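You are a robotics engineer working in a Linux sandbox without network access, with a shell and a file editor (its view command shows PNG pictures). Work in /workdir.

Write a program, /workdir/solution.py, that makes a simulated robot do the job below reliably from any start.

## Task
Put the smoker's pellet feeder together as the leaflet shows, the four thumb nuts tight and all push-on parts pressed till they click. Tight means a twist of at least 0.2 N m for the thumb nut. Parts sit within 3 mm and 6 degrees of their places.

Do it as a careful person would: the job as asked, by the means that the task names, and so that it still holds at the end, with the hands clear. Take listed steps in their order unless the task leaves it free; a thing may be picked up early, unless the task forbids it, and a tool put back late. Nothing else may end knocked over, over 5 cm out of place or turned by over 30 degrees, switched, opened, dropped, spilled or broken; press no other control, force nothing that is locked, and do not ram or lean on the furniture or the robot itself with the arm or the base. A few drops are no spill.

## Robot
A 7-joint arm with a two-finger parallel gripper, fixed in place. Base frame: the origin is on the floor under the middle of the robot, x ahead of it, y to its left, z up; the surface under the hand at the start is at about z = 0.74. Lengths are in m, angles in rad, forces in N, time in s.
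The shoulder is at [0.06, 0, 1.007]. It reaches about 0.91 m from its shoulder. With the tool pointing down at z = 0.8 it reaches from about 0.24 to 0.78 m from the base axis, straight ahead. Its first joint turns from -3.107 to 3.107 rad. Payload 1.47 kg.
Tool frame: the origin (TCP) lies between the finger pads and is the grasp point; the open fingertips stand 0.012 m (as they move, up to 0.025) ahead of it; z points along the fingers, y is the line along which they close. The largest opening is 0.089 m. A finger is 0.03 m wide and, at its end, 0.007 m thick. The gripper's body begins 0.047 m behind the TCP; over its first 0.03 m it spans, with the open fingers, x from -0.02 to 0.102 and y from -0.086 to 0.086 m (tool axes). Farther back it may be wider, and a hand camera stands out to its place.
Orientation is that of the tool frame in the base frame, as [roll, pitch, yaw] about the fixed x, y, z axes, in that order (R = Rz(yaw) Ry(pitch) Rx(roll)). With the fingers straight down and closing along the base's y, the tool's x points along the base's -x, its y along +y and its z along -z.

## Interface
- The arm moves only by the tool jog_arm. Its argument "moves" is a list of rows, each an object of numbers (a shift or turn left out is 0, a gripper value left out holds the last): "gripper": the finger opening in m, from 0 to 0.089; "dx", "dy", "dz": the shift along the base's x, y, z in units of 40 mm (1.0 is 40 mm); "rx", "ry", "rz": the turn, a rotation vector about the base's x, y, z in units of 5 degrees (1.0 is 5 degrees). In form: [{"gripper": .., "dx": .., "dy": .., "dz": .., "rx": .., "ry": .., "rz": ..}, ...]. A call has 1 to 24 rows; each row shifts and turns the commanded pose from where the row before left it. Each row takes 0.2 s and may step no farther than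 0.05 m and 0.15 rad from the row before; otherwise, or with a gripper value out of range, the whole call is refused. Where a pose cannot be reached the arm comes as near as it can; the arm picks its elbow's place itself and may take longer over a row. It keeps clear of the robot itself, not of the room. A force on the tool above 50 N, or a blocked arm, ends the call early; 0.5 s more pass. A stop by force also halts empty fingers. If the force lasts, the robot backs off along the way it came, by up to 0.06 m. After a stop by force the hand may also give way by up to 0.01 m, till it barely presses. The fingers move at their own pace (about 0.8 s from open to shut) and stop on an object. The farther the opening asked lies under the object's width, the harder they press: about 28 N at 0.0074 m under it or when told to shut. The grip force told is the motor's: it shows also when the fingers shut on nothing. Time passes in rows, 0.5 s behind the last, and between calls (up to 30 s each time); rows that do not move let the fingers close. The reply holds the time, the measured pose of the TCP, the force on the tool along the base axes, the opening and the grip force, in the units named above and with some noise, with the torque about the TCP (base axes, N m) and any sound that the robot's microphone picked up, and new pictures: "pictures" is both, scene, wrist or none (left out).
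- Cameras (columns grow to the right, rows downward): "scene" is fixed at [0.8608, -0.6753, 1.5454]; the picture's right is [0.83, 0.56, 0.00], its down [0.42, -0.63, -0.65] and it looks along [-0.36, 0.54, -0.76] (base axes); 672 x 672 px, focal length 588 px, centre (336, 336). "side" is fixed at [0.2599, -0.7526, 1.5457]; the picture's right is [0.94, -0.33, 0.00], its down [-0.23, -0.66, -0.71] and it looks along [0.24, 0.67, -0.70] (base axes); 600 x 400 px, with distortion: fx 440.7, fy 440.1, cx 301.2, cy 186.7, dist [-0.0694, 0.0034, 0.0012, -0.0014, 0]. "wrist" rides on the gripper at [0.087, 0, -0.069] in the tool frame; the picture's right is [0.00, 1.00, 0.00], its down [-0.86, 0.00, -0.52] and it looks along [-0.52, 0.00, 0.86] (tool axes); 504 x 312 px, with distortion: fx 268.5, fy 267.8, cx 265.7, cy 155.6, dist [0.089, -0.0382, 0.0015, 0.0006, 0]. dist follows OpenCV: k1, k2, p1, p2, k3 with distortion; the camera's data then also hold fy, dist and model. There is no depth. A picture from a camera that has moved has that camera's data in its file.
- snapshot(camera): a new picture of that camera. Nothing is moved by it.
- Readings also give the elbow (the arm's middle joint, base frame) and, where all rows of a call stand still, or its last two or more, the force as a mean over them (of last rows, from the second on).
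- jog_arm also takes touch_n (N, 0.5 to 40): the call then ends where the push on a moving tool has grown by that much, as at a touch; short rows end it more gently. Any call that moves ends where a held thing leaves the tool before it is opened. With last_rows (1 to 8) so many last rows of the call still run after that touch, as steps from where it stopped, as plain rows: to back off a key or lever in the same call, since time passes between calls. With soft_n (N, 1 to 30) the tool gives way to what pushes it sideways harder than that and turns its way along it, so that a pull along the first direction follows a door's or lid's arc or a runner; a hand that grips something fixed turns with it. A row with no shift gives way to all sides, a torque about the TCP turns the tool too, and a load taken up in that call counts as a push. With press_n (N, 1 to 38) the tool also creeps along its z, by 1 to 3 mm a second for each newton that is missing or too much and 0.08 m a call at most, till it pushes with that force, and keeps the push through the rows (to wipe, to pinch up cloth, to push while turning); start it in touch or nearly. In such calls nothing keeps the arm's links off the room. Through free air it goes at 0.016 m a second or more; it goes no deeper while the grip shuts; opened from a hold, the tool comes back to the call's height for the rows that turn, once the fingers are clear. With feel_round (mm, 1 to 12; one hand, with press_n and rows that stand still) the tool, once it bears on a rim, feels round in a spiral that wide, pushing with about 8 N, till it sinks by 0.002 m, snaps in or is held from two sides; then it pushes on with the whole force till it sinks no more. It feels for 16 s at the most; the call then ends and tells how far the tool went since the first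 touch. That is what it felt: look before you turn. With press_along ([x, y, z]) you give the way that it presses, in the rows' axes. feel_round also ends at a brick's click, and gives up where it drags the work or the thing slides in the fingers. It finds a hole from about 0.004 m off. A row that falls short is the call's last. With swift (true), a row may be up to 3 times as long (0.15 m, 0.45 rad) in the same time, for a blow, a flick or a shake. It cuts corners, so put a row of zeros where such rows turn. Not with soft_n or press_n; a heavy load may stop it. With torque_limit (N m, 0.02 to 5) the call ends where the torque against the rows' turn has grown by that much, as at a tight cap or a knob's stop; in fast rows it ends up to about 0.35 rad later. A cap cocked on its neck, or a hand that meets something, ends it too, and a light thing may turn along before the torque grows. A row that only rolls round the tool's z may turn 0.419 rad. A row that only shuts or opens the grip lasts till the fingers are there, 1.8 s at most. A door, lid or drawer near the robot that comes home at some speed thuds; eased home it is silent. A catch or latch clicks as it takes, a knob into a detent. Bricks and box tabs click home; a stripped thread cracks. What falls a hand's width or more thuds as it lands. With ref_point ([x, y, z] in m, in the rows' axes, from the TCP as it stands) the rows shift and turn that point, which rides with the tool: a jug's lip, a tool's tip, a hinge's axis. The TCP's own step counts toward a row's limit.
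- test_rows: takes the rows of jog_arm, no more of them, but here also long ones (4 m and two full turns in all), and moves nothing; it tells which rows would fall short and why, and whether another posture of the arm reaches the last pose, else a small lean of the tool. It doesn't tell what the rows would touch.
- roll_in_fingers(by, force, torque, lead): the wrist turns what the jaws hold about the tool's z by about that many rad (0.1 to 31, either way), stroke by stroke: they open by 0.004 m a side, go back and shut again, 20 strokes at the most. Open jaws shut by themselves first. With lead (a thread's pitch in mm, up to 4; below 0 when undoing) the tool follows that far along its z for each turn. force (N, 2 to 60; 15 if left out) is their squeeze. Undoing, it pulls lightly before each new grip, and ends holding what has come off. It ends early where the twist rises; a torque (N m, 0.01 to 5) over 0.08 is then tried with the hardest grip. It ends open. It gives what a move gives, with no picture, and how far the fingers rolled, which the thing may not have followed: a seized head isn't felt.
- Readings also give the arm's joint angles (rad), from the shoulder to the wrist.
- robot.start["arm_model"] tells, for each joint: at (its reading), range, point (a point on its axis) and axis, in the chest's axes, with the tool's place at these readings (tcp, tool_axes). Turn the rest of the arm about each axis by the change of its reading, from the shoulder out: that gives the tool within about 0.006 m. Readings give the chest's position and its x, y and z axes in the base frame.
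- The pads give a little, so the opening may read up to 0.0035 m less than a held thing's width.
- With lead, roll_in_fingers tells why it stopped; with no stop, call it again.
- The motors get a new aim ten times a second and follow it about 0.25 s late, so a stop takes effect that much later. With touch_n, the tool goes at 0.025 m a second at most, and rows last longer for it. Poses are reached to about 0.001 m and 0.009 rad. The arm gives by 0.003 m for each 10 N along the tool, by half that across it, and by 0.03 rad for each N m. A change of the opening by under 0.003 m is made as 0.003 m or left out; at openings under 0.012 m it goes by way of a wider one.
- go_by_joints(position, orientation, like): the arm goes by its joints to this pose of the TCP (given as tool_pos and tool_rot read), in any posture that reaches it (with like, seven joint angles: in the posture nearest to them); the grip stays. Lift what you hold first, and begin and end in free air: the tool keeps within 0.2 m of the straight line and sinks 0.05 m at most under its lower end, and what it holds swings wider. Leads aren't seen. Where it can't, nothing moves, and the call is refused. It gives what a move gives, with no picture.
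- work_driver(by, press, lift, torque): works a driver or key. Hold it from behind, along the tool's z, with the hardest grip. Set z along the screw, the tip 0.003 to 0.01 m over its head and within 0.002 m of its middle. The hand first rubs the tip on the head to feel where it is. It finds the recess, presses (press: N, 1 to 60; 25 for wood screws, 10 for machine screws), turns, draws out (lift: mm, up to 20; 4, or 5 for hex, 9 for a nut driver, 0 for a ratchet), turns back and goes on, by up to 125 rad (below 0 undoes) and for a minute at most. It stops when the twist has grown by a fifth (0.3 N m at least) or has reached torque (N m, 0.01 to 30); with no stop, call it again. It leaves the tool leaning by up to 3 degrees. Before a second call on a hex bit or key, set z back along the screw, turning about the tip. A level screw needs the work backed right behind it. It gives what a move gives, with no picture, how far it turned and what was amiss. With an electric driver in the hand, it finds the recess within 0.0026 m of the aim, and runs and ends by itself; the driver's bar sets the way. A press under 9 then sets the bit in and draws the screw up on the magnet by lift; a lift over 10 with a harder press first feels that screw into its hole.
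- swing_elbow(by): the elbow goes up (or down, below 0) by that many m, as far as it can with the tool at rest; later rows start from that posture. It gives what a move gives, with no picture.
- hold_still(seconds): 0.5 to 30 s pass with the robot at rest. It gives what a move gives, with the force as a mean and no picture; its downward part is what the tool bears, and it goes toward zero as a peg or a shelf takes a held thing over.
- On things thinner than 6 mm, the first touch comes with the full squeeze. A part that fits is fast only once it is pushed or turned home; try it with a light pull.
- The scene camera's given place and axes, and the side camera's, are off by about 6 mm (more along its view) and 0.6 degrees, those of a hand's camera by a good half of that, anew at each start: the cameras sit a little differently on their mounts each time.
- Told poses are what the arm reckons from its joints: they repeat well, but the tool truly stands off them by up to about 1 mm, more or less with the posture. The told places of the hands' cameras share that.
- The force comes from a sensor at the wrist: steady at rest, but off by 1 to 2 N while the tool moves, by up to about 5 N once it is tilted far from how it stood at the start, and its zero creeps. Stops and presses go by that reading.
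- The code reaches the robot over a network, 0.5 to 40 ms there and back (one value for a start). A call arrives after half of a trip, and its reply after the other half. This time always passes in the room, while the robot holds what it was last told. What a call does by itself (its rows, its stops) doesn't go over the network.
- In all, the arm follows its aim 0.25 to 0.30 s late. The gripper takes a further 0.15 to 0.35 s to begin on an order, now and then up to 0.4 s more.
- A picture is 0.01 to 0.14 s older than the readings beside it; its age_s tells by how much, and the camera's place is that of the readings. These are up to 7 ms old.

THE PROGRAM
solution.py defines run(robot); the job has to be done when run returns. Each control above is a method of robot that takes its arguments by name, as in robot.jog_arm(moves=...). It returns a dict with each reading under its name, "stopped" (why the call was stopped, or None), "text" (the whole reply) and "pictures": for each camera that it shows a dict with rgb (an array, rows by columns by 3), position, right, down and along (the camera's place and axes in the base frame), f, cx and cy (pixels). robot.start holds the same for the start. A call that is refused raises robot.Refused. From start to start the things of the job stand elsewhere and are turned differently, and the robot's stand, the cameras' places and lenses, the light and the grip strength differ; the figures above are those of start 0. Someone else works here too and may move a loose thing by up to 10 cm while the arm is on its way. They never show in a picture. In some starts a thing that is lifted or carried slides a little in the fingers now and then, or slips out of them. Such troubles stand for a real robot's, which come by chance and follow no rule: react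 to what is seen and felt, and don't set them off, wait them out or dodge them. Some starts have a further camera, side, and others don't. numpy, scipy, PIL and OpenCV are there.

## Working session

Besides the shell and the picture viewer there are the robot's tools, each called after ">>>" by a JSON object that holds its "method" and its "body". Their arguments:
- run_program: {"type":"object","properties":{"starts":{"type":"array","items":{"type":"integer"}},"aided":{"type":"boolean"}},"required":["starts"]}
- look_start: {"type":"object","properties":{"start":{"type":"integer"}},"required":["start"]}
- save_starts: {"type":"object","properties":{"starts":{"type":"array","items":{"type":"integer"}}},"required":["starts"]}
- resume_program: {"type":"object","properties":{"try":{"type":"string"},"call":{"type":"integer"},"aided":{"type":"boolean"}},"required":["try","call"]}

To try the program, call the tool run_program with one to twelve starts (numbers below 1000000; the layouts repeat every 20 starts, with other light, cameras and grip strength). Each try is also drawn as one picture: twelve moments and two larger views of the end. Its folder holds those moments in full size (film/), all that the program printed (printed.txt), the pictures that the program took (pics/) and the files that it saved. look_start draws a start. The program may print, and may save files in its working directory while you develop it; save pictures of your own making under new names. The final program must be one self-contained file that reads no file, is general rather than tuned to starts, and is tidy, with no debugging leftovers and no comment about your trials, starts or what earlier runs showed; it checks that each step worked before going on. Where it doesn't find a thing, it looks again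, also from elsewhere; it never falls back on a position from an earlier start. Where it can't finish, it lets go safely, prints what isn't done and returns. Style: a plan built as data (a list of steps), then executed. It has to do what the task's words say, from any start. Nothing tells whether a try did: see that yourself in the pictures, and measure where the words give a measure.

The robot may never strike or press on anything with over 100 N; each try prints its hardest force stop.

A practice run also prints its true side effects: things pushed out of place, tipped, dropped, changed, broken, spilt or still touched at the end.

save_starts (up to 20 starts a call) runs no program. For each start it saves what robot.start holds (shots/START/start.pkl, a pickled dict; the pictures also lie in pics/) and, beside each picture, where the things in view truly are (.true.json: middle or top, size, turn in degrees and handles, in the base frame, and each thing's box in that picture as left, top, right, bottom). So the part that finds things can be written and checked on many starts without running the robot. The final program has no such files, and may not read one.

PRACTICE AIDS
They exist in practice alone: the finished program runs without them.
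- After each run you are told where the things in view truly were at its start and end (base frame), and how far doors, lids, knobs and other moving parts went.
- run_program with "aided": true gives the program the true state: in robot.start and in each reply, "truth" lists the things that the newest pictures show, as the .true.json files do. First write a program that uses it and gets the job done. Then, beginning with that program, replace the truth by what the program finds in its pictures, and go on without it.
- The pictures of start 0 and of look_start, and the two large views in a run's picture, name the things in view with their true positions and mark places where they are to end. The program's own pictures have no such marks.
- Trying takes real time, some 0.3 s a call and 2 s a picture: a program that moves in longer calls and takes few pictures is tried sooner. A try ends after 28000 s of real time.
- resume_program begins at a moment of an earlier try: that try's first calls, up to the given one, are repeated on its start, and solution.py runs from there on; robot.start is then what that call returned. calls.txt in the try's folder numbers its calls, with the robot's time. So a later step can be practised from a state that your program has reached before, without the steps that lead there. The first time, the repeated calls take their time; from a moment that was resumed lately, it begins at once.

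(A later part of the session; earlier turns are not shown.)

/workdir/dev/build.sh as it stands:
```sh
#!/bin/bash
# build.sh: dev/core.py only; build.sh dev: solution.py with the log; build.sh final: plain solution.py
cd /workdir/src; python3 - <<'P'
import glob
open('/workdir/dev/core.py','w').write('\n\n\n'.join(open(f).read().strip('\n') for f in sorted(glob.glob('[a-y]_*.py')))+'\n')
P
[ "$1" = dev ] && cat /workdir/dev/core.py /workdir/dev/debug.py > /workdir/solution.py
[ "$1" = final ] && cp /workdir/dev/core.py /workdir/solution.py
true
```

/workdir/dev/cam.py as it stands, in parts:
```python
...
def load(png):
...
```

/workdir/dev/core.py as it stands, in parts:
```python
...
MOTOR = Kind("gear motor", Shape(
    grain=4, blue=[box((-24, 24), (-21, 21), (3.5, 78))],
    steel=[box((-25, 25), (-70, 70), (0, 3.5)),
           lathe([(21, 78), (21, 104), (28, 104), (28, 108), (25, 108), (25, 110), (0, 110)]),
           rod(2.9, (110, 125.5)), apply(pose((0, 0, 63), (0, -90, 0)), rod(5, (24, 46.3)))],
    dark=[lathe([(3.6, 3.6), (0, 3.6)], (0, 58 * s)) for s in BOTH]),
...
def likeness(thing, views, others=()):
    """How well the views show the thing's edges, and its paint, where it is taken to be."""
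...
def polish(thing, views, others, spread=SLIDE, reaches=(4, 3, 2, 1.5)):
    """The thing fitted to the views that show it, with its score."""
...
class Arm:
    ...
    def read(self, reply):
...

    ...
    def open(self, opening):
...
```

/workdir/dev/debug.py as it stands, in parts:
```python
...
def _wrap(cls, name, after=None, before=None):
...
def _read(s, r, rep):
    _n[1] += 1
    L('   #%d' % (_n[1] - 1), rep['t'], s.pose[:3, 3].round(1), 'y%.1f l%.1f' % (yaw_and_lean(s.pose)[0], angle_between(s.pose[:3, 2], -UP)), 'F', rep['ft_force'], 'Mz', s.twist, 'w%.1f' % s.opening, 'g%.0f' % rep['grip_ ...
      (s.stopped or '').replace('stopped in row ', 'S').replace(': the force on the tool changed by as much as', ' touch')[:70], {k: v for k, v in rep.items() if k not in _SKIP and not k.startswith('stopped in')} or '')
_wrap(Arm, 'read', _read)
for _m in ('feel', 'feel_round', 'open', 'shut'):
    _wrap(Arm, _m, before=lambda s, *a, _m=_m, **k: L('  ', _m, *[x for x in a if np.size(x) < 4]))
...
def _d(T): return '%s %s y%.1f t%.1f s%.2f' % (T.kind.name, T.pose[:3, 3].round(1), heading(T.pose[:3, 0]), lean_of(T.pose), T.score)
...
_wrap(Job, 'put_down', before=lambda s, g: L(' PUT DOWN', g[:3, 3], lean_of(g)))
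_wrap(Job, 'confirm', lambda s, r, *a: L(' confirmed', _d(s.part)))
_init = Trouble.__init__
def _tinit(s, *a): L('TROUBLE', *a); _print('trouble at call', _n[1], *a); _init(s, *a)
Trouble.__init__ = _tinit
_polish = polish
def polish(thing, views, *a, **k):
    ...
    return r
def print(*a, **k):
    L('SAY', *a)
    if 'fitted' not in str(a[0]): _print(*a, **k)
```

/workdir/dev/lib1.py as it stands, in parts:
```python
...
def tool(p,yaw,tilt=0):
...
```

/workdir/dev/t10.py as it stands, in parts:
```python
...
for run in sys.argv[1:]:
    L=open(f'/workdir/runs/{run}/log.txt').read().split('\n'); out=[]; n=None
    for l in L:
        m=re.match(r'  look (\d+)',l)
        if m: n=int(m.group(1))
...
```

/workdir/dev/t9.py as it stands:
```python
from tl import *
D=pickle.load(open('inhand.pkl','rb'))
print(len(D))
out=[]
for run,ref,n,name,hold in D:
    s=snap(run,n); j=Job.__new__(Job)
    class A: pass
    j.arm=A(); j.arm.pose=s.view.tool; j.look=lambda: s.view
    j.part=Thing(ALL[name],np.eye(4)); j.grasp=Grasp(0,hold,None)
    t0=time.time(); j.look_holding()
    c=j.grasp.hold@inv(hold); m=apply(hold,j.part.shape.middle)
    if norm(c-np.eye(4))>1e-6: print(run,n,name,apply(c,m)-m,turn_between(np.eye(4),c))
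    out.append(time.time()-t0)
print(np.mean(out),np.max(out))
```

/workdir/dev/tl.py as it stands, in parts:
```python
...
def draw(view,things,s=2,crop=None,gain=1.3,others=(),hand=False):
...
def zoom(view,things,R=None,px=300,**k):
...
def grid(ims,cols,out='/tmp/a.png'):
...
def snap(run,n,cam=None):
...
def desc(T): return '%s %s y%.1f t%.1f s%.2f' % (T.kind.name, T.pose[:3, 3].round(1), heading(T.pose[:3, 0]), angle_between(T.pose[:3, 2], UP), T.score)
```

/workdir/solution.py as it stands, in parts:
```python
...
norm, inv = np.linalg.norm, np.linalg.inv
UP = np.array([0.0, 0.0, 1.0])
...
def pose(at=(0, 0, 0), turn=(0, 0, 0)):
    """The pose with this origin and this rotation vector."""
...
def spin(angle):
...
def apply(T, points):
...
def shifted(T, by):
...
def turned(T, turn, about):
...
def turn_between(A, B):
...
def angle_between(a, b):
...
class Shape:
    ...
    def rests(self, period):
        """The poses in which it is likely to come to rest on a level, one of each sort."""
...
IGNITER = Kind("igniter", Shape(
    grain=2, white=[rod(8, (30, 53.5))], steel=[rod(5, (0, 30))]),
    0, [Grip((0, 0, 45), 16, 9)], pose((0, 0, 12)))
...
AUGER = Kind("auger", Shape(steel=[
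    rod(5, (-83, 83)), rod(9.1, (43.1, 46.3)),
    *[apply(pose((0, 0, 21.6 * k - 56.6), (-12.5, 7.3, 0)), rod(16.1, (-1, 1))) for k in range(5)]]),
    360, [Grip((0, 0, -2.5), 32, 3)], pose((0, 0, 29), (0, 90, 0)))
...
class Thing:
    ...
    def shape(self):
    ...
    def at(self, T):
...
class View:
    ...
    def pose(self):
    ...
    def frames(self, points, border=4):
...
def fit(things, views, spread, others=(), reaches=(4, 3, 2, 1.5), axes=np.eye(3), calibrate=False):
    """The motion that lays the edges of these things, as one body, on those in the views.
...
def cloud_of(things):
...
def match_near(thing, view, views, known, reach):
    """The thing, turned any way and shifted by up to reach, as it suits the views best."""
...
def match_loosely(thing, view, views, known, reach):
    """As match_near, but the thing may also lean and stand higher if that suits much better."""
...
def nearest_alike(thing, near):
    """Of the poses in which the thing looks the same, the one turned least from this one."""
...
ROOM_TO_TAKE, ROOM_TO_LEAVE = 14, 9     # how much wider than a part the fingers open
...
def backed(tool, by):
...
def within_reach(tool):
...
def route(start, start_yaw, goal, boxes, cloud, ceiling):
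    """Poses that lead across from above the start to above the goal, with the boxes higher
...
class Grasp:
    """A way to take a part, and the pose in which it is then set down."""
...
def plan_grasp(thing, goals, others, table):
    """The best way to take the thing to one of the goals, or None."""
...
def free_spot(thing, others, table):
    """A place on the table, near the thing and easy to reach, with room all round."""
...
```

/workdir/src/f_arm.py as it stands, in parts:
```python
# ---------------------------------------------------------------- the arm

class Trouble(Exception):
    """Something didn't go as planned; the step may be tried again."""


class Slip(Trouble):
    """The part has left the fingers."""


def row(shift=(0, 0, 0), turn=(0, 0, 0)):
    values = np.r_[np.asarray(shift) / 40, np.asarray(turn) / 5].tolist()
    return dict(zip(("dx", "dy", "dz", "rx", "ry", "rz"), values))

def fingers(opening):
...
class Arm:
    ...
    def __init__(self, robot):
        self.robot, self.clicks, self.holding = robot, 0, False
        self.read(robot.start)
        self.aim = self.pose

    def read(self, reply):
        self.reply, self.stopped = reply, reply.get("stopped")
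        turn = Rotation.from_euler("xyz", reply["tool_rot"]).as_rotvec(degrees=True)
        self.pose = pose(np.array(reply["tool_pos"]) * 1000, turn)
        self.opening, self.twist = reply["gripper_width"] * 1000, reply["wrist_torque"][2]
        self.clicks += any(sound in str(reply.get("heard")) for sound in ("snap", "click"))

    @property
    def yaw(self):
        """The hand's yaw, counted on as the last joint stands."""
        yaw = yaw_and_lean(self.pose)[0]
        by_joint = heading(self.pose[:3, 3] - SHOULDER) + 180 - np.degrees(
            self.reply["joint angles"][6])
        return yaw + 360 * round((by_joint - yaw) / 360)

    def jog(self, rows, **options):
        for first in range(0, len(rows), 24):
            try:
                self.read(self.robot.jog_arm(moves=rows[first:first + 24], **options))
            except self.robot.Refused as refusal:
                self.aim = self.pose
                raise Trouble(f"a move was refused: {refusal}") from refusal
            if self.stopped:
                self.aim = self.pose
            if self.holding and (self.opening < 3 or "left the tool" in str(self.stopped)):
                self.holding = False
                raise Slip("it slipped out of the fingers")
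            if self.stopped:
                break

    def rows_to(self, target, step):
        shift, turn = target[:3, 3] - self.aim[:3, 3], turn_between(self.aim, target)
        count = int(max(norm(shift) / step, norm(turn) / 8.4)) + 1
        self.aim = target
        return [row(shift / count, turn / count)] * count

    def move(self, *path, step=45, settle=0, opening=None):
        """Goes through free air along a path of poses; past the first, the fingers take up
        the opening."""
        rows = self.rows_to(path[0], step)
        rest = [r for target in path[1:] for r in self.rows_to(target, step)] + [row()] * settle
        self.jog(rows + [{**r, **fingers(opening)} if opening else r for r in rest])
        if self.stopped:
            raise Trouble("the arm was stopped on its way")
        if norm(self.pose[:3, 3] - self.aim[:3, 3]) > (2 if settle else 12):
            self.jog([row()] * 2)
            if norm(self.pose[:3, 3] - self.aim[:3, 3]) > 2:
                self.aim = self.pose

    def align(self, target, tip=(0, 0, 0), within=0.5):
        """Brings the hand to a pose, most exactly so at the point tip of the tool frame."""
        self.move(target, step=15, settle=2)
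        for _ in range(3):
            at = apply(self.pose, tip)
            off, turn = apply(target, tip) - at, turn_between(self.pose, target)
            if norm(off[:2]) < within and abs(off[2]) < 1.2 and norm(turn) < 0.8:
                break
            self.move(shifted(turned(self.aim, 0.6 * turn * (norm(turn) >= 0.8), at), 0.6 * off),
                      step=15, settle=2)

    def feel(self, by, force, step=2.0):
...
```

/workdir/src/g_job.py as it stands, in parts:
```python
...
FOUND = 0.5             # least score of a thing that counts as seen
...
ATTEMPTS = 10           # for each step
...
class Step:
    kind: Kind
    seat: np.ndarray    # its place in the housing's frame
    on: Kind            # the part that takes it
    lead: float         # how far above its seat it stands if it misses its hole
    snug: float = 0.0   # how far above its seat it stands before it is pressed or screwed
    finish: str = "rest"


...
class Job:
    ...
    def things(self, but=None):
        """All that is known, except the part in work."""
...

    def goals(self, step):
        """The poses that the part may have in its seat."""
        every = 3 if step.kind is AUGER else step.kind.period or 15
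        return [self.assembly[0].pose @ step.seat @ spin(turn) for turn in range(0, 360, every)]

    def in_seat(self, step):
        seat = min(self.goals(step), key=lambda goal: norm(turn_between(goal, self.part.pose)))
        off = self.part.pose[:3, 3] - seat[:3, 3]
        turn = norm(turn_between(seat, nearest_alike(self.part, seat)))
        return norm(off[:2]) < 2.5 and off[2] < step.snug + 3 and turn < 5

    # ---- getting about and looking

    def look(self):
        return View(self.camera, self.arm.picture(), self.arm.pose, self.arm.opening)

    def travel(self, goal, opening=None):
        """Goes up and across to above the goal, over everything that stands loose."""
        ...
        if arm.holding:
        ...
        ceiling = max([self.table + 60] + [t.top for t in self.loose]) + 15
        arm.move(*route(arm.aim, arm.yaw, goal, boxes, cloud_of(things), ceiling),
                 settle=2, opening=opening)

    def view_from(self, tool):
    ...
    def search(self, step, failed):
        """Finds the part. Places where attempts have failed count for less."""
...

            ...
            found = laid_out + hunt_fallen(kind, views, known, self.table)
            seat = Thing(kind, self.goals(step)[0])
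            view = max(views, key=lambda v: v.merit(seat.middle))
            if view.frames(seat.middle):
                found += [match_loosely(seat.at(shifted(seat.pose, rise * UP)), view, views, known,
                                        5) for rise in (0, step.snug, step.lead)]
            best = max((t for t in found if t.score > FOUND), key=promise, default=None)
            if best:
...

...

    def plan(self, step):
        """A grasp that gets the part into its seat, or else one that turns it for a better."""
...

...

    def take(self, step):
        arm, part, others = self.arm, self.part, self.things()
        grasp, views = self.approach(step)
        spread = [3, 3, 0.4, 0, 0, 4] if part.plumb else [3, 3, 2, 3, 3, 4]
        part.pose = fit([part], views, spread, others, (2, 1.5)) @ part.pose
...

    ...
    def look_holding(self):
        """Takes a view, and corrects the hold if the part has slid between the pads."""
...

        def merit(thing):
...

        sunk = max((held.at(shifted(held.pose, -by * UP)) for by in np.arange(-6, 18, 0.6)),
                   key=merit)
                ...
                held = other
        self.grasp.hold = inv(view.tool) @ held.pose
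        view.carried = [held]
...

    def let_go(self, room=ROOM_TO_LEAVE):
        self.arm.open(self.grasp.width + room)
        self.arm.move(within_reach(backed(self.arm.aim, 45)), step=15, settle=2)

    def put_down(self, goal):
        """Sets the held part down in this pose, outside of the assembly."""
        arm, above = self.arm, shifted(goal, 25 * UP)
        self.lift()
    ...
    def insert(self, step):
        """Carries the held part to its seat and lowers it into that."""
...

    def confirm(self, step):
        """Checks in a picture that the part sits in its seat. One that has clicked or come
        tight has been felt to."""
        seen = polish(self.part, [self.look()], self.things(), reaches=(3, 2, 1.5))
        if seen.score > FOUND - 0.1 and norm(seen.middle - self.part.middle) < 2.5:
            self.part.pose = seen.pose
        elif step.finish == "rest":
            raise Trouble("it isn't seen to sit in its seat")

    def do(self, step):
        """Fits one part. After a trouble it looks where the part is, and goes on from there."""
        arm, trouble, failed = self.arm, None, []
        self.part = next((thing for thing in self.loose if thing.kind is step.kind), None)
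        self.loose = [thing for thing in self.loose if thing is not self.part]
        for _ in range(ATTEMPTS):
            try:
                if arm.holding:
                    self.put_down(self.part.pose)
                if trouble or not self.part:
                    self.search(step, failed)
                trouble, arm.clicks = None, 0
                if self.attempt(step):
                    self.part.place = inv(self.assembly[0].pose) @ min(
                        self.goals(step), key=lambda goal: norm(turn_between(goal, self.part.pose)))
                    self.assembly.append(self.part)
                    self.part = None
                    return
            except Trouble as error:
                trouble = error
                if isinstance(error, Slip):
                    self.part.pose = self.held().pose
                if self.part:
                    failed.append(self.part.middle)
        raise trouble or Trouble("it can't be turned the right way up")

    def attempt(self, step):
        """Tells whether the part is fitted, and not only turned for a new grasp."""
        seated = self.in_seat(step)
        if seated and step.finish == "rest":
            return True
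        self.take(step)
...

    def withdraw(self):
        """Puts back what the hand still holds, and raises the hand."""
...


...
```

```bash
cd /workdir; W=330 dev/lg 020_start16 552 564 | cut -c1-300; grep -c "out of reach" runs/020*/log.txt | tr '\n' ' '; echo; W=135 dev/lg 020_start27 915 945; W=135 dev/lg 020_start26 325 360 | grep -v "^ #"; grep "like bearing" runs/020_start26/log.txt | tail -8
```

```text
 #328 670.6 [510.3 -416. 905.2] y83.4 l0.3 F [-0.4,0.3,0.6] Mz -0.01 w40.3 g0 
 look 76 call 329 truth [504. -445. 771.] -79.0
 #330 671.5 [510.4 -416.2 902.7] y83.4 l0.3 F [-0.4,0.2,0.7] Mz 0.0 w40.3 g0 {'out of reach,approached as far as the arm can': 'row 1 (row 1: joint 1 at its end (1 is at the shoulder); short by 0.027 m and 0.07 rad)'}
 #331 672.4 [510.5 -416.2 902.7] y83.4 l0.3 F [-0.3,0.2,0.7] Mz 0.0 w40.3 g0 
 look 77 call 332 truth [504. -445. 771.] -79.0
 approach thumb nut [503.2 -445.7 751.7] y10.0 t0.0 s0.80 cost 9.0 True
 #333 673.5 [510.4 -417.6 899.4] y82.9 l0.2 F [0.0,0.2,0.5] Mz 0.0 w40.3 g0 {'out of reach,approached as far as the arm can': 'row 1 (row 1: joint 1 at its end (1 is at the shoulder); short by 0.01 m and 0.035 rad)'}
 #334 674.4 [510.5 -417.4 899.2] y82.9 l0.2 F [0.0,0.0,0.4] Mz 0.0 w40.3 g0 
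 #335 675.1 [511.4 -418.2 896. ] y82.4 l0.2 F [-0.2,0.3,0.6] Mz -0.02 w40.3 g0 {'out of reach,approached as far as the arm can': 'row 1 (row 1: joint 1 at its end (1 is at the shoulder); short by 0.01 m and 0.017 rad)'}
 #336 676.1 [511.4 -418. 895.7] y82.4 l0.2 F [-0.1,0.2,0.5] Mz -0.01 w40.3 g0 
 #337 676.8 [512.3 -418.7 892.4] y82.5 l0.2 F [-0.1,-0.3,0.6] Mz -0.01 w40.3 g0 {'out of reach,approached as far as the arm can': 'row 1 (row 1: joint 1 at its end (1 is at the shoulder); short by 0.009 m and 0.017 rad)'}
runs/020_start12/log.txt:0 runs/020_start13/log.txt:0 runs/020_start14/log.txt:0 runs/020_start15/log.txt:0 runs/020_start16/log.txt:6 runs/020_start17/log.txt:0 runs/020_start18/log.txt:0 runs/020_start19/log.txt:0 runs/020_start24/log.txt:0 runs/020_start26/log.txt:0 runs/020_start27/log.txt:18 runs/020_start28/log.txt:0 
 #548 1262.3 [590.8 380.6 899.5] y217.0 l1.7 F [0.4,0.4,-0.7] Mz 0.02 w72.1 g0 
 look 110 call 549 truth [599. 448. 766.] -105.0
 #550 1263.4 [590.7 380.9 898.9] y217.0 l1.8 F [0.2,0.6,-0.5] Mz 0.02 w72.1 g0 {'out of reach,approached as far as the arm can': 'row 1
 #551 1264.3 [590.8 380.8 898.9] y216.9 l1.8 F [0.4,0.7,-0.6] Mz 0.02 w72.1 g0 
 look 111 call 552 truth [599. 448. 766.] -105.0
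 approach feed throat [598.2 448.4 739.4] y-10.8 t0.0 s0.65 cost 6.0 True
 #553 1265.4 [591.3 381.6 897.5] y216.9 l1.7 F [0.1,0.7,-0.8] Mz 0.02 w72.1 g0 {'out of reach,approached as far as the arm can': 'row 1
 #554 1266.4 [591.2 381.7 897.7] y216.9 l1.7 F [0.2,0.7,-0.8] Mz 0.02 w72.1 g0 
 #555 1267.1 [592.2 380.8 896.6] y216.9 l1.7 F [0.3,0.8,-0.8] Mz 0.02 w72.1 g0 {'out of reach,approached as far as the arm can': 'row 1
 #556 1268.1 [592.1 380.9 896.8] y216.9 l1.7 F [0.3,0.8,-0.6] Mz 0.01 w72.1 g0 
 #557 1268.8 [592.5 381.8 895.3] y217.0 l2.0 F [0.2,0.8,-0.5] Mz 0.01 w72.1 g0 {'out of reach,approached as far as the arm can': 'row 1
 #558 1269.8 [592.5 381.6 895.3] y216.9 l2.2 F [0.2,0.6,-0.4] Mz 0.02 w72.1 g0 
 #559 1270.5 [593.3 381. 894.3] y216.9 l2.2 F [0.4,0.6,-0.7] Mz 0.02 w72.1 g0 {'out of reach,approached as far as the arm can': 'row 1 
 #560 1271.5 [593.1 381.1 894.5] y216.9 l2.2 F [0.1,0.4,-0.7] Mz 0.02 w72.1 g0 
 feel [-0. -0. -35.] 5
 #561 1273.8 [593.8 380.7 858.6] y216.9 l2.2 F [0.4,0.6,-0.5] Mz 0.02 w72.1 g0 
 #562 1274.8 [593.6 381. 858.9] y216.9 l2.2 F [0.6,0.7,-0.4] Mz 0.02 w72.1 g0 
 shut
 #563 1276.6 [593.6 381. 858.9] y216.9 l2.2 F [0.6,0.5,-0.5] Mz 0.02 w0.0 g21 
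 look 112 call 564 truth [599. 448. 766.] -105.0
 open 72
 #565 1278.5 [593.6 381. 858.9] y216.9 l2.2 F [0.2,0.5,-0.5] Mz 0.02 w72.1 g0 
 #566 1280.2 [592. 380.5 904.1] y216.9 l2.2 F [0.1,0.5,-0.8] Mz 0.01 w72.1 g0 
TROUBLE the fingers didn't close on it rightly
 search
 #568 1282.2 [564.7 357.8 963.7] y215.0 l30.9 F [0.4,0.6,-0.9] Mz -0.01 w88.7 g0 
 look 113 call 569 truth [599. 448. 766.] -105.0
 #570 1284.2 [568.6 493.2 962.9] y223.8 l31.1 F [0.5,0.8,-1.0] Mz 0.0 w88.7 g0 
 search
 look 74 call 202 truth [695. -200. 749.] -59.0
 look 75 call 204 truth [695. -200. 749.] -59.0
 look 76 call 206 truth [695. -200. 749.] -59.0
 look 77 call 208 truth [695. -200. 749.] -59.0
 look 78 call 210 truth [695. -200. 749.] -59.0
 look 79 call 212 truth [695. -200. 749.] -59.0
 look 80 call 214 truth [695. -200. 749.] -59.0
 look 81 call 216 truth [695. -200. 749.] -59.0
 look 82 call 218 truth [695. -200. 749.] -59.0
 look 83 call 220 truth [695. -200. 749.] -59.0
 SEARCH -> bearing cap [575.5 -43.3 819.4] y5.5 t0.0 s0.52
 look 84 call 222 truth [695. -200. 749.] -59.0
 look 85 call 224 truth [695. -200. 749.] -59.0
 look 86 call 226 truth [695. -200. 749.] -59.0
TROUBLE it doesn't stay in its place
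SAY bearing cap: it doesn't stay in its place
  like bearing cap [ 696.2 -140.5  740.4] y114.7 t0.0 s0.03
  like bearing cap [ 708.2 -101.3  740.4] y114.0 t0.0 s0.10
  like bearing cap [574.9 -44.5 819.4] y4.4 t0.0 s0.41
  like bearing cap [592.6 -22.2 819.4] y3.1 t0.0 s0.46
  like bearing cap [590.8 -21.3 819.4] y2.4 t0.0 s0.47
  like bearing cap [593.3 -22.1 819.4] y12.7 t0.0 s0.47
  like bearing cap [593.4 -23.1 819.4] y15.3 t0.0 s0.43
  like bearing cap [570.2 -17.3 819.4] y107.3 t0.0 s0.50
```

```bash
cd /workdir; ls runs/020_start16 | grep -v pkl; sed -n 326,332p runs/020_start16/calls.txt | cut -c1-250; ls runs/020_start16/pics | head -3; ls runs/020_start16/film | head -30 | tr '\n' ' '; du -sh runs; df -h /workdir | tail -1; python3 - <<'E'
import pickle,numpy as np
s=pickle.load(open('/workdir/shots/0/start.pkl','rb')); 
print(s['arm_model'])
E
```

```text
calls.txt
film
film.png
log.txt
pics
printed.txt
solution.py
326 665.8 s snapshot
327 669.6 s jog_arm
328 670.6 s jog_arm
329 670.6 s snapshot
330 671.5 s jog_arm
331 672.4 s jog_arm
332 672.5 s snapshot
000_scene.json
000_scene.png
000_side.json
00_0s.png 01_68s.png 02_127s.png 03_180s.png 04_270s.png 05_340s.png 06_472s.png 07_553s.png 08_725s.png 09_1004s.png 10_1113s.png 11_1255s.png 2.5G	runs
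/dev/vda        252G  4.0G   78G   5% /
{'at': [-1.02084, -0.14783, 0.58992, 1.9909, 0.085, 1.27426, 2.68117], 'range': [[-3.05433, 3.05433], [-2.02458, 2.05949], [-3.05433, 3.05433], [-0.05236, 3.15905], [-3.05433, 3.05433], [-1.65806, 3.10669], [-3.05433, 3.05433]], 'point': [[0.06, 0.0, 0.0], [0.06, 0.0, 0.0], [0.0374, 0.0368, 0.2898], [0.0849, 0.0153, 0.2962], [0.4014, -0.1345, 0.2702], [0.4014, -0.1345, 0.2702], [0.4695, -0.1684, 0.1732]], 'axis': [[0.0, 0.0, 1.0], [0.8525, 0.5227, 0.0], [-0.077, 0.1256, 0.9891], [0.4209, 0.9034, -0.082], [0.8566, -0.4255, -0.2917], [0.4447, 0.8957, -0.0008], [0.0001, -0.001, -1.0]], 'slides': [False, False, False, False, False, False, False], 'tcp': [0.4695, -0.1686, 0.0234], 'tool_axes': [[-1.0, 0.0004, -0.0001], [0.0004, 1.0, -0.001], [0.0001, -0.001, -1.0]]}
```

```bash
cd /workdir/dev; cat > t7.py <<'E'
from tl import *
ims=[]
s=snap('020_start26',43); print(desc(s.part), [desc(t) for t in s.loose if t.kind is MOTOR])
for n in (41,42): 
    s2=snap('020_start26',n); ims.append(draw(s2.view,[s.part],1))
for n in (67,68):
    s2=snap('020_start27',n); ims.append(draw(s2.view,[s2.held,s2.assembly[0]],1,others=s2.assembly[1:]))
grid([cv2.resize(i,None,fx=1.5,fy=1.5) for i in ims],2)
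E
./r t7.py
```

```text
bearing cap [ 698.2 -140.1  740.4] y114.7 t0.0 s0.79 ['gear motor [ 674.6 -252.   740.4] y-91.8 t0.0 s0.78']
```

View /tmp/a.png

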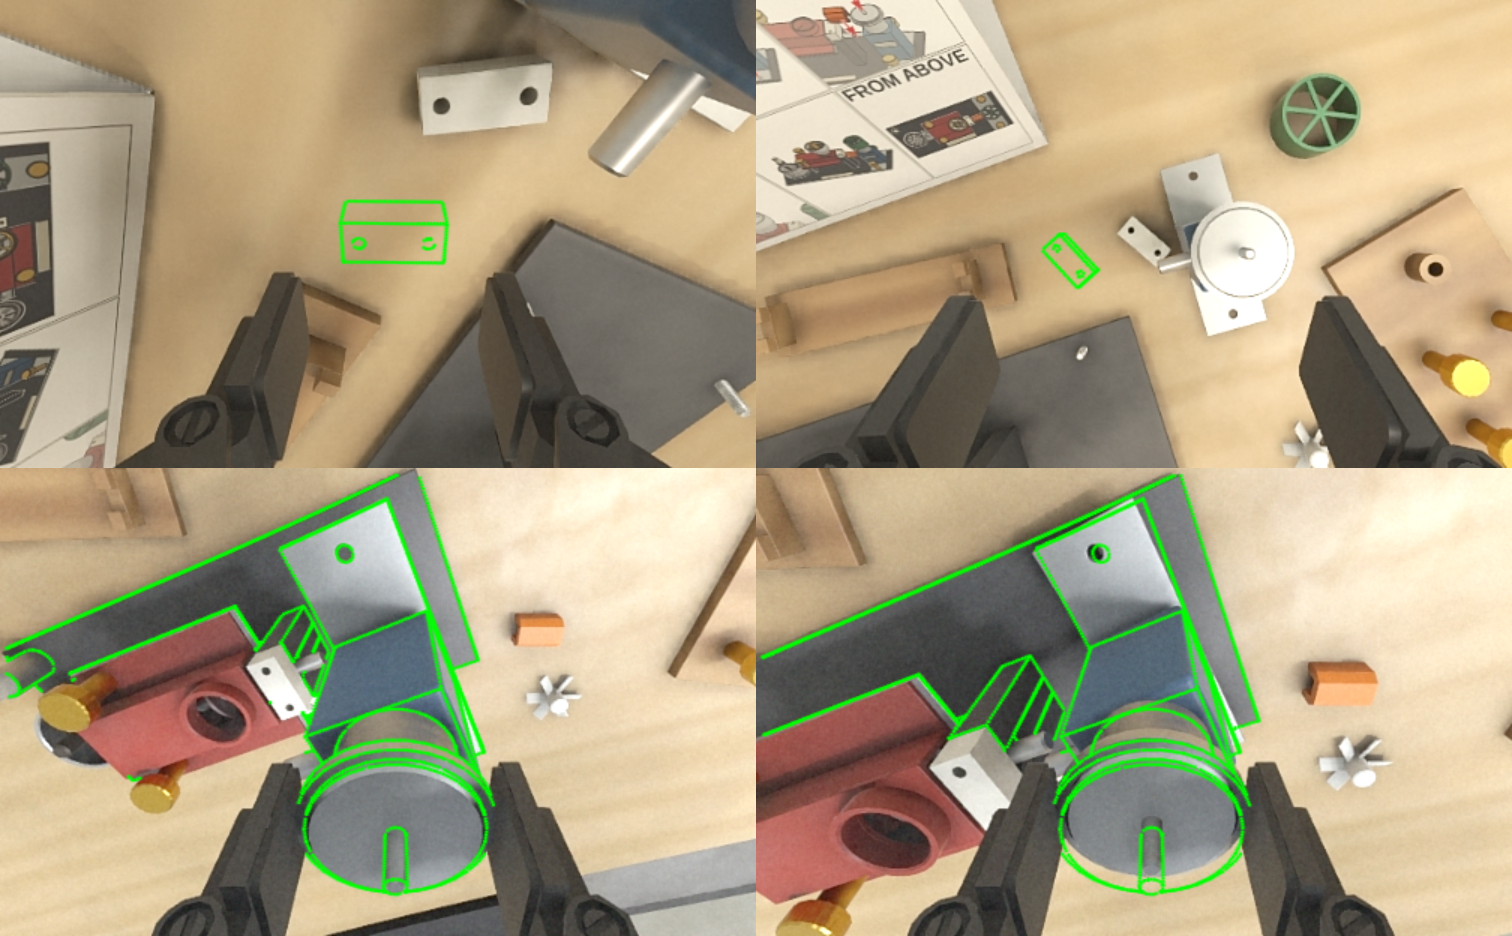

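```bash
cd /workdir; for k in 27 16 19; do echo $k; grep "found burn\|took burn\|confirmed burn\|took finger\|confirmed finger\|took fan\|confirmed fan" runs/020_start$k/log.txt | cut -c1-90; done; for n in pot igniter grate auger cap cover nut motor clip fan cowl throat guard; do echo -n "$n: "; grep -h "confirmed [a-z ]*$n \[" runs/020*/log.txt | sed 's/.* s0/ /' | sort | sed -n '1p;2p;$p' | tr -d '\n'; echo -n " | took"; grep -h "took [a-z ]*$n \[" runs/020*/log.txt | sed 's/.* s0\(...\).*/ \1/' | sort | sed -n '1p;$p' | tr -d '\n'; echo -n " | like"; grep -h "like [a-z ]*$n \[" runs/020_start{12,13,14,15,17,18,19,24,28}/log.txt | sed 's/.* s0\(...\).*/ \1/' | sort | sed -n '1p;2p;3p;$p' | tr -d '\n'; echo; done
```

```text
27
found burn grate [437.4 294.  739.4] y-8.3 t0.0 s0.57
 took burn grate [437.9 294.3 739.2] y-6.3 t0.0 s0.57 hold [ 0.65 -0.13 65.61]
 confirmed burn grate [570.8 128.3 751.4] y-43.4 t0.0 s0.57
 took fan cowl [ 706.9 -382.9  738.8] y42.9 t0.0 s0.77 hold [-9.71  0.05 31.68]
 confirmed fan cowl [ 569.6 -128.5  856.4] y31.2 t0.0 s0.77
 took finger guard [581.9 359.6 741.3] y48.4 t0.0 s0.74 hold [ 0.29  0.1  43.81]
 confirmed finger guard [569.2 -12.7 870.4] y34.1 t0.0 s0.74
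16
found burn grate [450.6 329.9 739.7] y30.9 t0.0 s0.65
 took burn grate [450.3 329.7 739.1] y31.5 t0.0 s0.65 hold [ 0.43 -0.17 65.43]
 confirmed burn grate [571.3 127.4 751.7] y6.4 t0.0 s0.65
 took fan cowl [ 841.2 -306.1  739.8] y2.0 t0.0 s0.80 hold [-23.37  -0.05  23.56]
 confirmed fan cowl [ 569.8 -128.8  856.7] y35.4 t0.0 s0.80
 took finger guard [567.4 351.3 740.3] y4.2 t0.0 s0.81 hold [ 0.72 -0.17 43.96]
 confirmed finger guard [570.5 -13.6 870.7] y-30.3 t0.0 s0.81
19
found burn grate [548.8 382.7 739.6] y-6.6 t0.0 s0.67
 took burn grate [549.3 382.8 739. ] y-6.9 t0.0 s0.67 hold [-0.05  0.06 65.87]
 confirmed burn grate [571.3 128.4 751.6] y0.8 t0.0 s0.67
 took fan cowl [ 795.3 -363.5  740.7] y45.0 t0.0 s0.81 hold [-18.05  -0.01  27.03]
 confirmed fan cowl [ 570.9 -127.5  856.6] y30.5 t0.0 s0.81
 took finger guard [604.3 273.6 740.5] y46.2 t0.0 s0.81 hold [ 0.33  0.05 45.27]
 confirmed finger guard [568.2 -12.7 870.6] y30.0 t0.0 s0.81
pot:  .66 .69 .74 | took .66 .74 | like .55 .58 .59 .81
igniter:  .56 .56 .72 | took .56 .72 | like .35 .38 .38 .75
grate:  .57 .64 .72 | took .57 .72 | like .54 .55 .56 .74
auger:  .56 .62 .66 | took .56 .66 | like .60 .61 .61 .76
cap:  .68 .74 .80 | took .68 .80 | like .66 .68 .68 .85
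cover:  .69 .79 .82 | took .69 .82 | like .68 .68 .70 .80
nut:  .71 .77 .84 | took .71 .84 | like .67 .68 .69 .81
motor:  .74 .75 .78 | took .66 .78 | like .69 .70 .70 .82
clip:  .66 .69 .75 | took .66 .75 | like .56 .57 .58 .77
fan:  .71 .74 .78 | took .71 .78 | like .55 .58 .60 .83
cowl:  .77 .78 .81 | took .77 .81 | like .67 .68 .68 .80
throat:  .64 .68 .75 | took .64 .75 | like .59 .66 .67 .81
guard:  .74 .77 .83 | took .74 .83 | like .73 .74 .75 .84
```

```bash
cd /workdir; for d in runs/020* runs/019_start{4,5,7,8,9,10,11}; do echo -n "$(grep "like igniter" $d/log.txt | sed 's/.* s0\(...\).*/ \1/' | tr -d '\n') |"; done; echo; cd dev; cat > t7.py <<'E'
from tl import *
import re
ims=[]
for run in ('020_start12','020_start18','020_start26','020_start13'):
    L=open(f'/workdir/runs/{run}/log.txt').read(); a=L.index('STEP igniter'); b=L.index('STEP burn')
    ns=[int(x) for x in re.findall(r'  look (\d+)',L[a:b])]
    for n in (ns[0],ns[1],ns[2],ns[-1]):
        s=snap(run,n); t=polish(s.part,[s.view],s.things); print(run,n,likeness(t,[s.view],s.things)); ims.append(zoom(s.view,[t],R=55,px=250,others=s.things))
grid(ims,4)
E
./r t7.py | paste - - - -
```

```text
 .68 .64 .38 .68 | .72 .69 .39 .71 | .72 .62 .44 .67 | .72 .69 .39 .70 | .66 .63 .40 .67 | .69 .61 .39 .72 | .67 .55 .35 .64 | .74 .70 .38 .72 | .70 .66 .44 .72 | .67 .63 .38 .65 | .69 .59 .34 .68 | .75 .73 .41 .68 | .69 .59 .36 .66 | .70 .65 .36 .70 | .69 .65 .36 .69 | .74 .73 .50 .68 | .68 .62 .37 .69 | .66 .60 .33 .66 | .68 .62 .35 .67 |
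020_start12 22 [0.72 0.6 ]	020_start12 23 [0.7  0.54]	020_start12 24 [0.5  0.24]	020_start12 27 [0.7  0.66]
020_start18 22 [0.72 0.6 ]	020_start18 23 [0.62 0.46]	020_start18 24 [0.54 0.14]	020_start18 27 [0.71 0.54]
020_start26 22 [0.71 0.59]	020_start26 23 [0.69 0.53]	020_start26 24 [0.5  0.23]	020_start26 27 [0.69 0.59]
020_start13 22 [0.74 0.67]	020_start13 23 [0.74 0.6 ]	020_start13 24 [0.56 0.21]	020_start13 27 [0.68 0.75]
```

View /tmp/a.png

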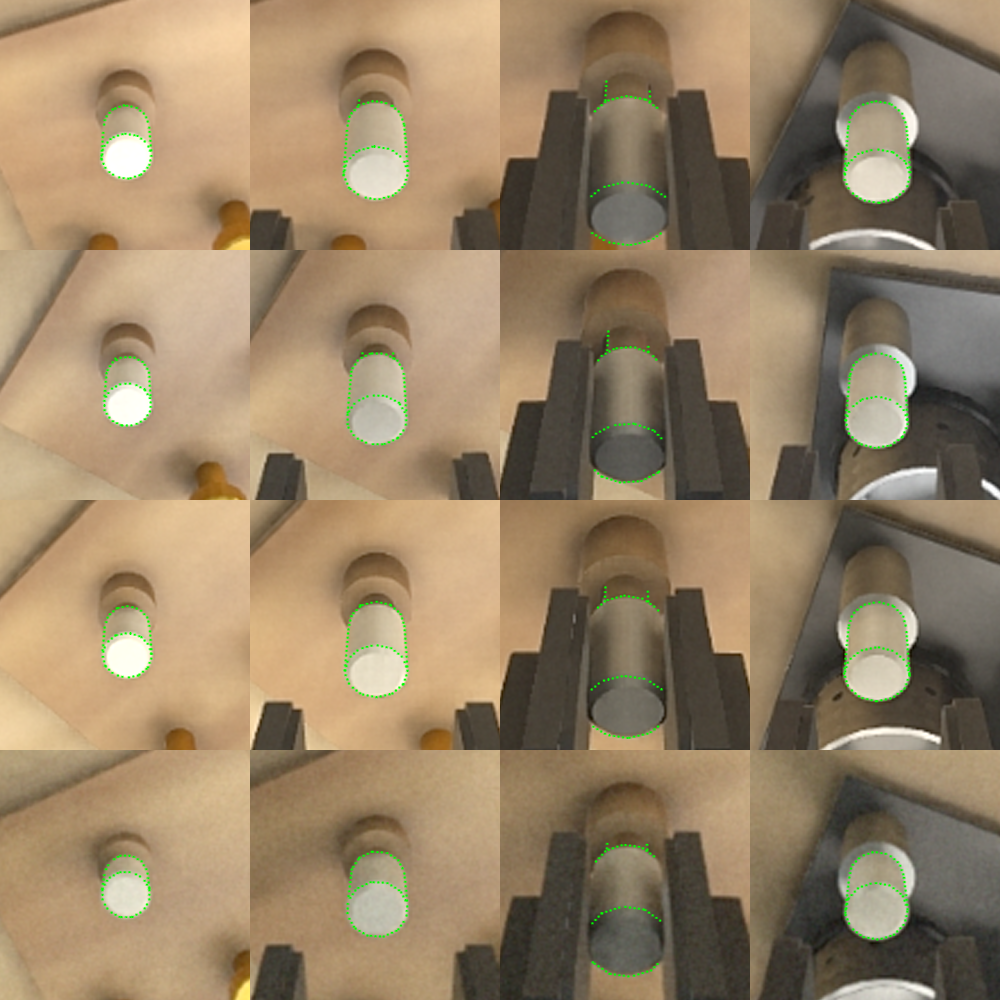

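```bash
cd /workdir; cp -r src /tmp/src_020; cp solution.py dev/solution_020.py; python3 - <<'E'
def rep(a,b):
    global s
    assert s.count(a)==1,(s.count(a),a); s=s.replace(a,b)
p='src/f_arm.py'; s=open(p).read()
rep('''class Slip(Trouble):
    """The part has left the fingers."""
''','''class Slip(Trouble):
    """The part has left the fingers."""


class Blocked(Trouble):
    """The hand can't get at the part."""
''')
rep('''        self.robot, self.clicks, self.holding = robot, 0, False
''','''        self.robot, self.clicks, self.holding = robot, 0, False
        self.cramped = False    # whether a joint has come near its stop
''')
rep('''        self.clicks += any(sound in str(reply.get("heard")) for sound in ("snap", "click"))
''','''        self.clicks += any(sound in str(reply.get("heard")) for sound in ("snap", "click"))
        self.short = any("out of reach" in name for name in reply)
        self.cramped |= self.short or abs(reply["joint angles"][0]) > 2.4

    def call(self, control, **arguments):
        """Makes one move; tells whether it ran to its end."""
        try:
            self.read(control(**arguments))
        except self.robot.Refused as refusal:
            self.aim = self.pose
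            raise Trouble(f"a move was refused: {refusal}") from refusal
        if self.stopped or self.short:
            self.aim = self.pose
        if self.holding and (self.opening < 3 or "left the tool" in str(self.stopped)):
            self.holding = False
            raise Slip("it slipped out of the fingers")
        return not (self.stopped or self.short)
''')
a=s.index('    def jog(self'); b=s.index('    def rows_to')
s=s[:a]+'''    def jog(self, rows, **options):
        return all(self.call(self.robot.jog_arm, moves=rows[first:first + 24], **options)
                   for first in range(0, len(rows), 24))

'''+s[b:]
a=s.index('    def move(self'); b=s.index('    def align')
s=s[:a]+'''    def move(self, *path, step=45, settle=0, opening=None):
        """Goes through free air along a path of poses; past the first, the fingers take up
        the opening. Tells whether it got to the end."""
        rows = self.rows_to(path[0], step)
        rest = [r for target in path[1:] for r in self.rows_to(target, step)] + [row()] * settle
        arrived = self.jog(rows + [{**r, **fingers(opening)} if opening else r for r in rest])
        if self.stopped:
            raise Trouble("the arm was stopped on its way")
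        if norm(self.pose[:3, 3] - self.aim[:3, 3]) > (2 if settle else 12):
            self.jog([row()] * 2)
            if norm(self.pose[:3, 3] - self.aim[:3, 3]) > 2:
                self.aim = self.pose
        return arrived

    def unwind(self):
        """Rises, and goes by the joints to a posture in which none is near its stop."""
        self.move(within_reach(shifted(self.aim, (HOME[2] - self.aim[2, 3]) * UP)), settle=2)
        home = spin(180 - self.yaw) @ self.aim
        home = within_reach(shifted(home, HOME - home[:3, 3]))
        self.call(self.robot.go_by_joints, position=(home[:3, 3] / 1000).tolist(), like=AT_EASE,
                  orientation=Rotation.from_matrix(home[:3, :3]).as_euler("xyz").tolist())
        self.aim, self.cramped = self.pose, False

'''+s[b:]
rep('''                      step=15, settle=2)

    def feel(''','''                      step=15, settle=2)
        if norm(self.pose[:3, 3] - target[:3, 3]) > 3:
            raise Trouble("the arm doesn't get there")

    def feel(''')
rep('''# ---------------------------------------------------------------- the arm

''','''# ---------------------------------------------------------------- the arm

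HOME = np.array([540.0, 0.0, 1100.0])       # high over everything
AT_EASE = [0, 0.2, 0, 1.4, 0, 1.5, 0]       # joint angles, rad


''')
open(p,'w').write(s)

p='src/g_job.py'; s=open(p).read()
rep('''        arm.move(*route(arm.aim, arm.yaw, goal, boxes, cloud_of(things), ceiling),
                 settle=2, opening=opening)
''','''        for _ in range(2):
            if arm.cramped:
                arm.unwind()
            path = route(arm.aim, arm.yaw, goal, boxes, cloud_of(things), ceiling)
            if arm.move(*path, settle=2, opening=opening) and not arm.cramped:
                break
''')
rep('''    seat: np.ndarray    # its place in the housing's frame
    on: Kind            # the part that takes it
    lead: float         # how far above its seat it stands if it misses its hole
    snug: float = 0.0   # how far above its seat it stands before it is pressed or screwed
''','''    seat: np.ndarray = None     # its place in the housing's frame; None to set it aside
    on: Kind = None             # the part that takes it
    lead: float = 0.0           # how far above its seat it stands if it misses its hole
    snug: float = 0.0           # how far above its seat it stands before it is pressed or screwed
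''')
a=s.index('    def goals(self'); b=s.index('    # ---- getting about')
s=s[:a]+'''    def goals(self, step):
        """The poses that the part may have in its seat."""
        every = 3 if step.kind is AUGER else step.kind.period or 15
        turns = range(0, 360, every) if step.on else ()
        return [self.assembly[0].pose @ step.seat @ spin(turn) for turn in turns]

    def nearest_goal(self, step):
        return min(self.goals(step), key=lambda goal: norm(turn_between(goal, self.part.pose)))

    def in_seat(self, step):
        seat = self.nearest_goal(step)
        off = self.part.pose[:3, 3] - seat[:3, 3]
        turn = norm(turn_between(seat, nearest_alike(self.part, seat)))
        return norm(off[:2]) < 2.5 and off[2] < step.snug + 3 and turn < 5

'''+s[b:]
rep('''            seat = Thing(kind, self.goals(step)[0])
            view = max(views, key=lambda v: v.merit(seat.middle))
            if view.frames(seat.middle):
                found += [match_loosely(seat.at(shifted(seat.pose, rise * UP)), view, views, known,
                                        5) for rise in (0, step.snug, step.lead)]
''','''            for seat, rise in itertools.product(self.goals(step)[:1], {0, step.snug, step.lead}):
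                guess = Thing(kind, shifted(seat, rise * UP))
                view = max(views, key=lambda v: v.merit(guess.middle))
                if view.frames(guess.middle):
                    found.append(match_loosely(guess, view, views, known, 5))
''')
a=s.index('    def plan(self'); b=s.index('    def take(self')
s=s[:a]+'''    def plan(self, step, others):
        """A grasp that gets the part into its seat, or else one that puts it where there is a
        better; None if there is neither."""
        part, kind = self.part, step.kind
        if step.on and (part.plumb or kind in (AUGER, IGNITER)):
            grasp = plan_grasp(part, self.goals(step), others, self.table)
            if grasp:
                return grasp
        spot = free_spot(part, others, self.table)
        for rest in sorted(part.shape.rests(kind.period),
                           key=lambda T: angle_between(T[2, :3], kind.stand[2, :3])):
            goals = [pose(spot) @ spin(yaw) @ rest @ spin(turn) for yaw in range(0, 360, 30)
                     for turn in range(0, 360, kind.period or 15)]
            grasp = plan_grasp(part, goals, others, self.table)
            if grasp:
                grasp.to_seat = False
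                return grasp

    def seen_in(self, view, reach):
        """The part as this view shows it, within reach of where it is taken to be."""
        part, others = self.part, self.things()
        near, far = polish(part, [view], others), match_near(part, view, [view], others, reach)
        seen = far if far.score > near.score + 0.03 else near
        seen.pose = nearest_alike(seen, part.pose)
        return seen

    def approach(self, step):
        """Goes to just above the part and follows small shifts of it; returns the grasp, and
        the views on the way."""
        part = self.part
        for _ in range(3):
            grasp, views = self.plan(step, self.things()), []
            if not grasp:
                raise Blocked("the hand can't get at it")
            for back in (100, 50):
                above = within_reach(backed(part.pose @ inv(grasp.hold), back))
                if views:
                    self.arm.move(above, settle=2)
                else:
                    self.travel(above, grasp.width + ROOM_TO_TAKE)
                views.append(self.look())
                seen = self.seen_in(views[-1], 15)
                if seen.score < FOUND - 0.05:
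                    raise Trouble("it isn't where it was")
                moved = norm(seen.middle - part.middle), norm(turn_between(seen.pose, part.pose))
                part.pose = seen.pose
                if moved[0] > 4 or moved[1] > 6:
                    break
            else:
                return grasp, views
        raise Trouble("it doesn't stay in its place")

'''+s[b:]
rep('''    def take(self, step):
        arm, part, others = self.arm, self.part, self.things()
        grasp, views = self.approach(step)
''','''    def take(self, grasp, views):
        arm, part, others = self.arm, self.part, self.things()
''')
a=s.index('        sunk = max((held'); b=s.index('        self.grasp.hold = inv(view.tool) @ held.pose')
s=s[:a]+'''        slid = held
        for way in (-UP, view.tool[:3, 2]):
            slid = max((held.at(shifted(slid.pose, by * way)) for by in range(-6, 16)), key=merit)
            if held.kind.period:
                slid = max((held.at(turned(slid.pose, by * UP, slid.pose[:3, 3]))
                            for by in range(-9, 10)), key=merit)
        slid.pose = fit([slid], [view], [0, 0, 0.5, 0, 0, bool(held.kind.period)],
                        reaches=(2, 1.5)) @ slid.pose
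        swung = slid.at(fit([slid], [view], [3, 0, 3, 0, 5, 0], reaches=(8, 6, 4, 3, 2, 1.5),
                            axes=view.tool[:3, :3]) @ slid.pose)
        for other, margin in ((slid, 0.12), (swung, 0.2)):
            if merit(other) > merit(held) + margin:
                held = other
'''+s[b:]
a=s.index('    def confirm(self'); b=s.index('    def withdraw')
s=s[:a]+'''    def confirm(self, step):
        """Checks in a picture that the part sits in its seat. One that has clicked or come
        tight has been felt to."""
        seen = self.seen_in(self.look(), 3)
        if (seen.score > FOUND - 0.1 and norm(seen.middle - self.part.middle) < 2.5
                and norm(turn_between(seen.pose, self.part.pose)) < 5):
            self.part.pose = seen.pose
        elif step.finish == "rest":
            raise Trouble("it isn't seen to sit in its seat")

    # ---- carrying out a step

    def attempt(self, step):
        """Tells whether the step is done, and the part not only put down for a new grasp."""
        grasp, views = self.approach(step)
        seated = step.on and self.in_seat(step)
        if seated and step.finish == "rest":
            return True
        self.take(grasp, views)
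        if not grasp.to_seat:
            self.put_down(grasp.goal)
            return not step.on
        if not seated:
            self.insert(step)
        getattr(self, step.finish)(step)
        self.confirm(step)
        return True

    def make_room(self, step):
        """Sets aside a waiting part that keeps the hand from the one in work."""
        part = self.part
        for other in sorted(self.loose, key=lambda thing: norm(thing.middle - part.middle))[:3]:
            if self.plan(step, self.things(but=other)):
                self.loose = [other, part] + [thing for thing in self.loose if thing is not other]
                try:
                    self.do(Step(other.kind))
                finally:
                    self.part, self.loose = part, [t for t in self.loose if t is not part]
                return

    def do(self, step):
        """Fits one part. After a trouble it looks where the part is, and goes on from there."""
        arm, trouble, failed = self.arm, None, []
        self.part = next((thing for thing in self.loose if thing.kind is step.kind), None)
        self.loose = [thing for thing in self.loose if thing is not self.part]
        for _ in range(ATTEMPTS):
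            try:
                if arm.holding:
                    self.put_down(self.part.pose)
                if isinstance(trouble, Blocked) and step.on:
                    self.make_room(step)
                if trouble or not self.part:
                    self.search(step, failed)
                trouble, arm.clicks = None, 0
                if self.attempt(step):
                    break
            except Trouble as error:
                trouble = error
                if isinstance(error, Slip):
                    self.part.pose = self.held().pose
                if self.part:
                    failed.append(self.part.middle)
        else:
            raise trouble or Trouble("it can't be turned the right way up")
        if step.on:
            self.part.place = inv(self.assembly[0].pose) @ self.nearest_goal(step)
        (self.assembly if step.on else self.loose).append(self.part)
        self.part = None

'''+s[b:]
open(p,'w').write(s)

p='dev/debug.py'; s=open(p).read()
rep("""'g%.0f' % rep['grip_force'],
""","""'g%.0f' % rep['grip_force'], 'j%.1f,%.1f,%.1f' % tuple(rep['joint angles'][:3]),
""")
rep("for _m in ('feel', 'feel_round', 'open', 'shut'):","for _m in ('feel', 'feel_round', 'open', 'shut', 'unwind'):")
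rep("_wrap(Job, 'confirm', lambda s, r, *a: L(' confirmed', _d(s.part)))","_wrap(Job, 'confirm', lambda s, r, *a: L(' confirmed', _d(s.part)))\n_wrap(Job, 'seen_in', lambda s, r, *a: L(' seen', _d(r)))\n_wrap(Job, 'make_room', before=lambda s, *a: L(' MAKE ROOM'))")
s=s[:s.index('_polish = polish')]+s[s.index('def print(*a'):]
open(p,'w').write(s)
E
dev/build.sh dev; cd dev; ./r t9.py; cat > t11.py <<'E'
from tl import *
for run,ns in (('020_start27',(67,68)),('020_start16',range(28,34))):
  for n in ns:
    s=snap(run,n)
    if not s.held: continue
    j=Job.__new__(Job); hold=s.d['grasp']['hold']
    class A: pass
    j.arm=A(); j.arm.pose=s.view.tool; j.look=lambda: s.view
    j.part=s.part; j.grasp=Grasp(0,hold,None); t0=time.time(); j.look_holding()
    c=j.grasp.hold@inv(hold); m=apply(hold,j.part.shape.middle)
    print(run,n,s.part.kind.name,apply(c,m)-m,turn_between(np.eye(4),c),round(time.time()-t0,1))
E
./r t11.py
```

```text
98
015_start1 60 trough cover [-0.05 -0.03  5.45] [-0.   -0.    0.12]
015_start1 61 trough cover [-0.05 -0.03  5.45] [-0.   -0.    0.13]
016_start0 28 igniter [-4.54 -0.    3.03] [ 0.   -5.39 -0.  ]
016_start0 29 igniter [-0.8   0.02  0.13] [ -0.   -11.25   0.  ]
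016_start2 38 auger [0.01 0.   1.68] [-0.   -0.   -0.03]
016_start3 43 auger [-1.6   0.01 -0.28] [0.01 0.31 0.32]
016_start3 45 auger [-1.61  0.04 -0.51] [ 0.02 -5.46 -0.24]
0.6513159639981329 1.653395652770996
020_start27 67 gear motor [-0.  0. -0.] [ 0. -0. -0.] 2.9
020_start27 68 gear motor [-0.06 -0.01  5.16] [-0.02 -0.01 -3.46] 1.8
020_start16 30 burn grate [0.05 0.06 4.05] [-0.04  0.01 -4.07] 1.1
020_start16 31 burn grate [0. 0. 0.] [ 0. -0. -0.] 1.2
020_start16 32 burn grate [ 0.  0. -0.] [ 0. -0. -0.] 1.1
020_start16 33 burn grate [0.03 0.07 4.76] [-0.07  0.02 -5.59] 1.3
```

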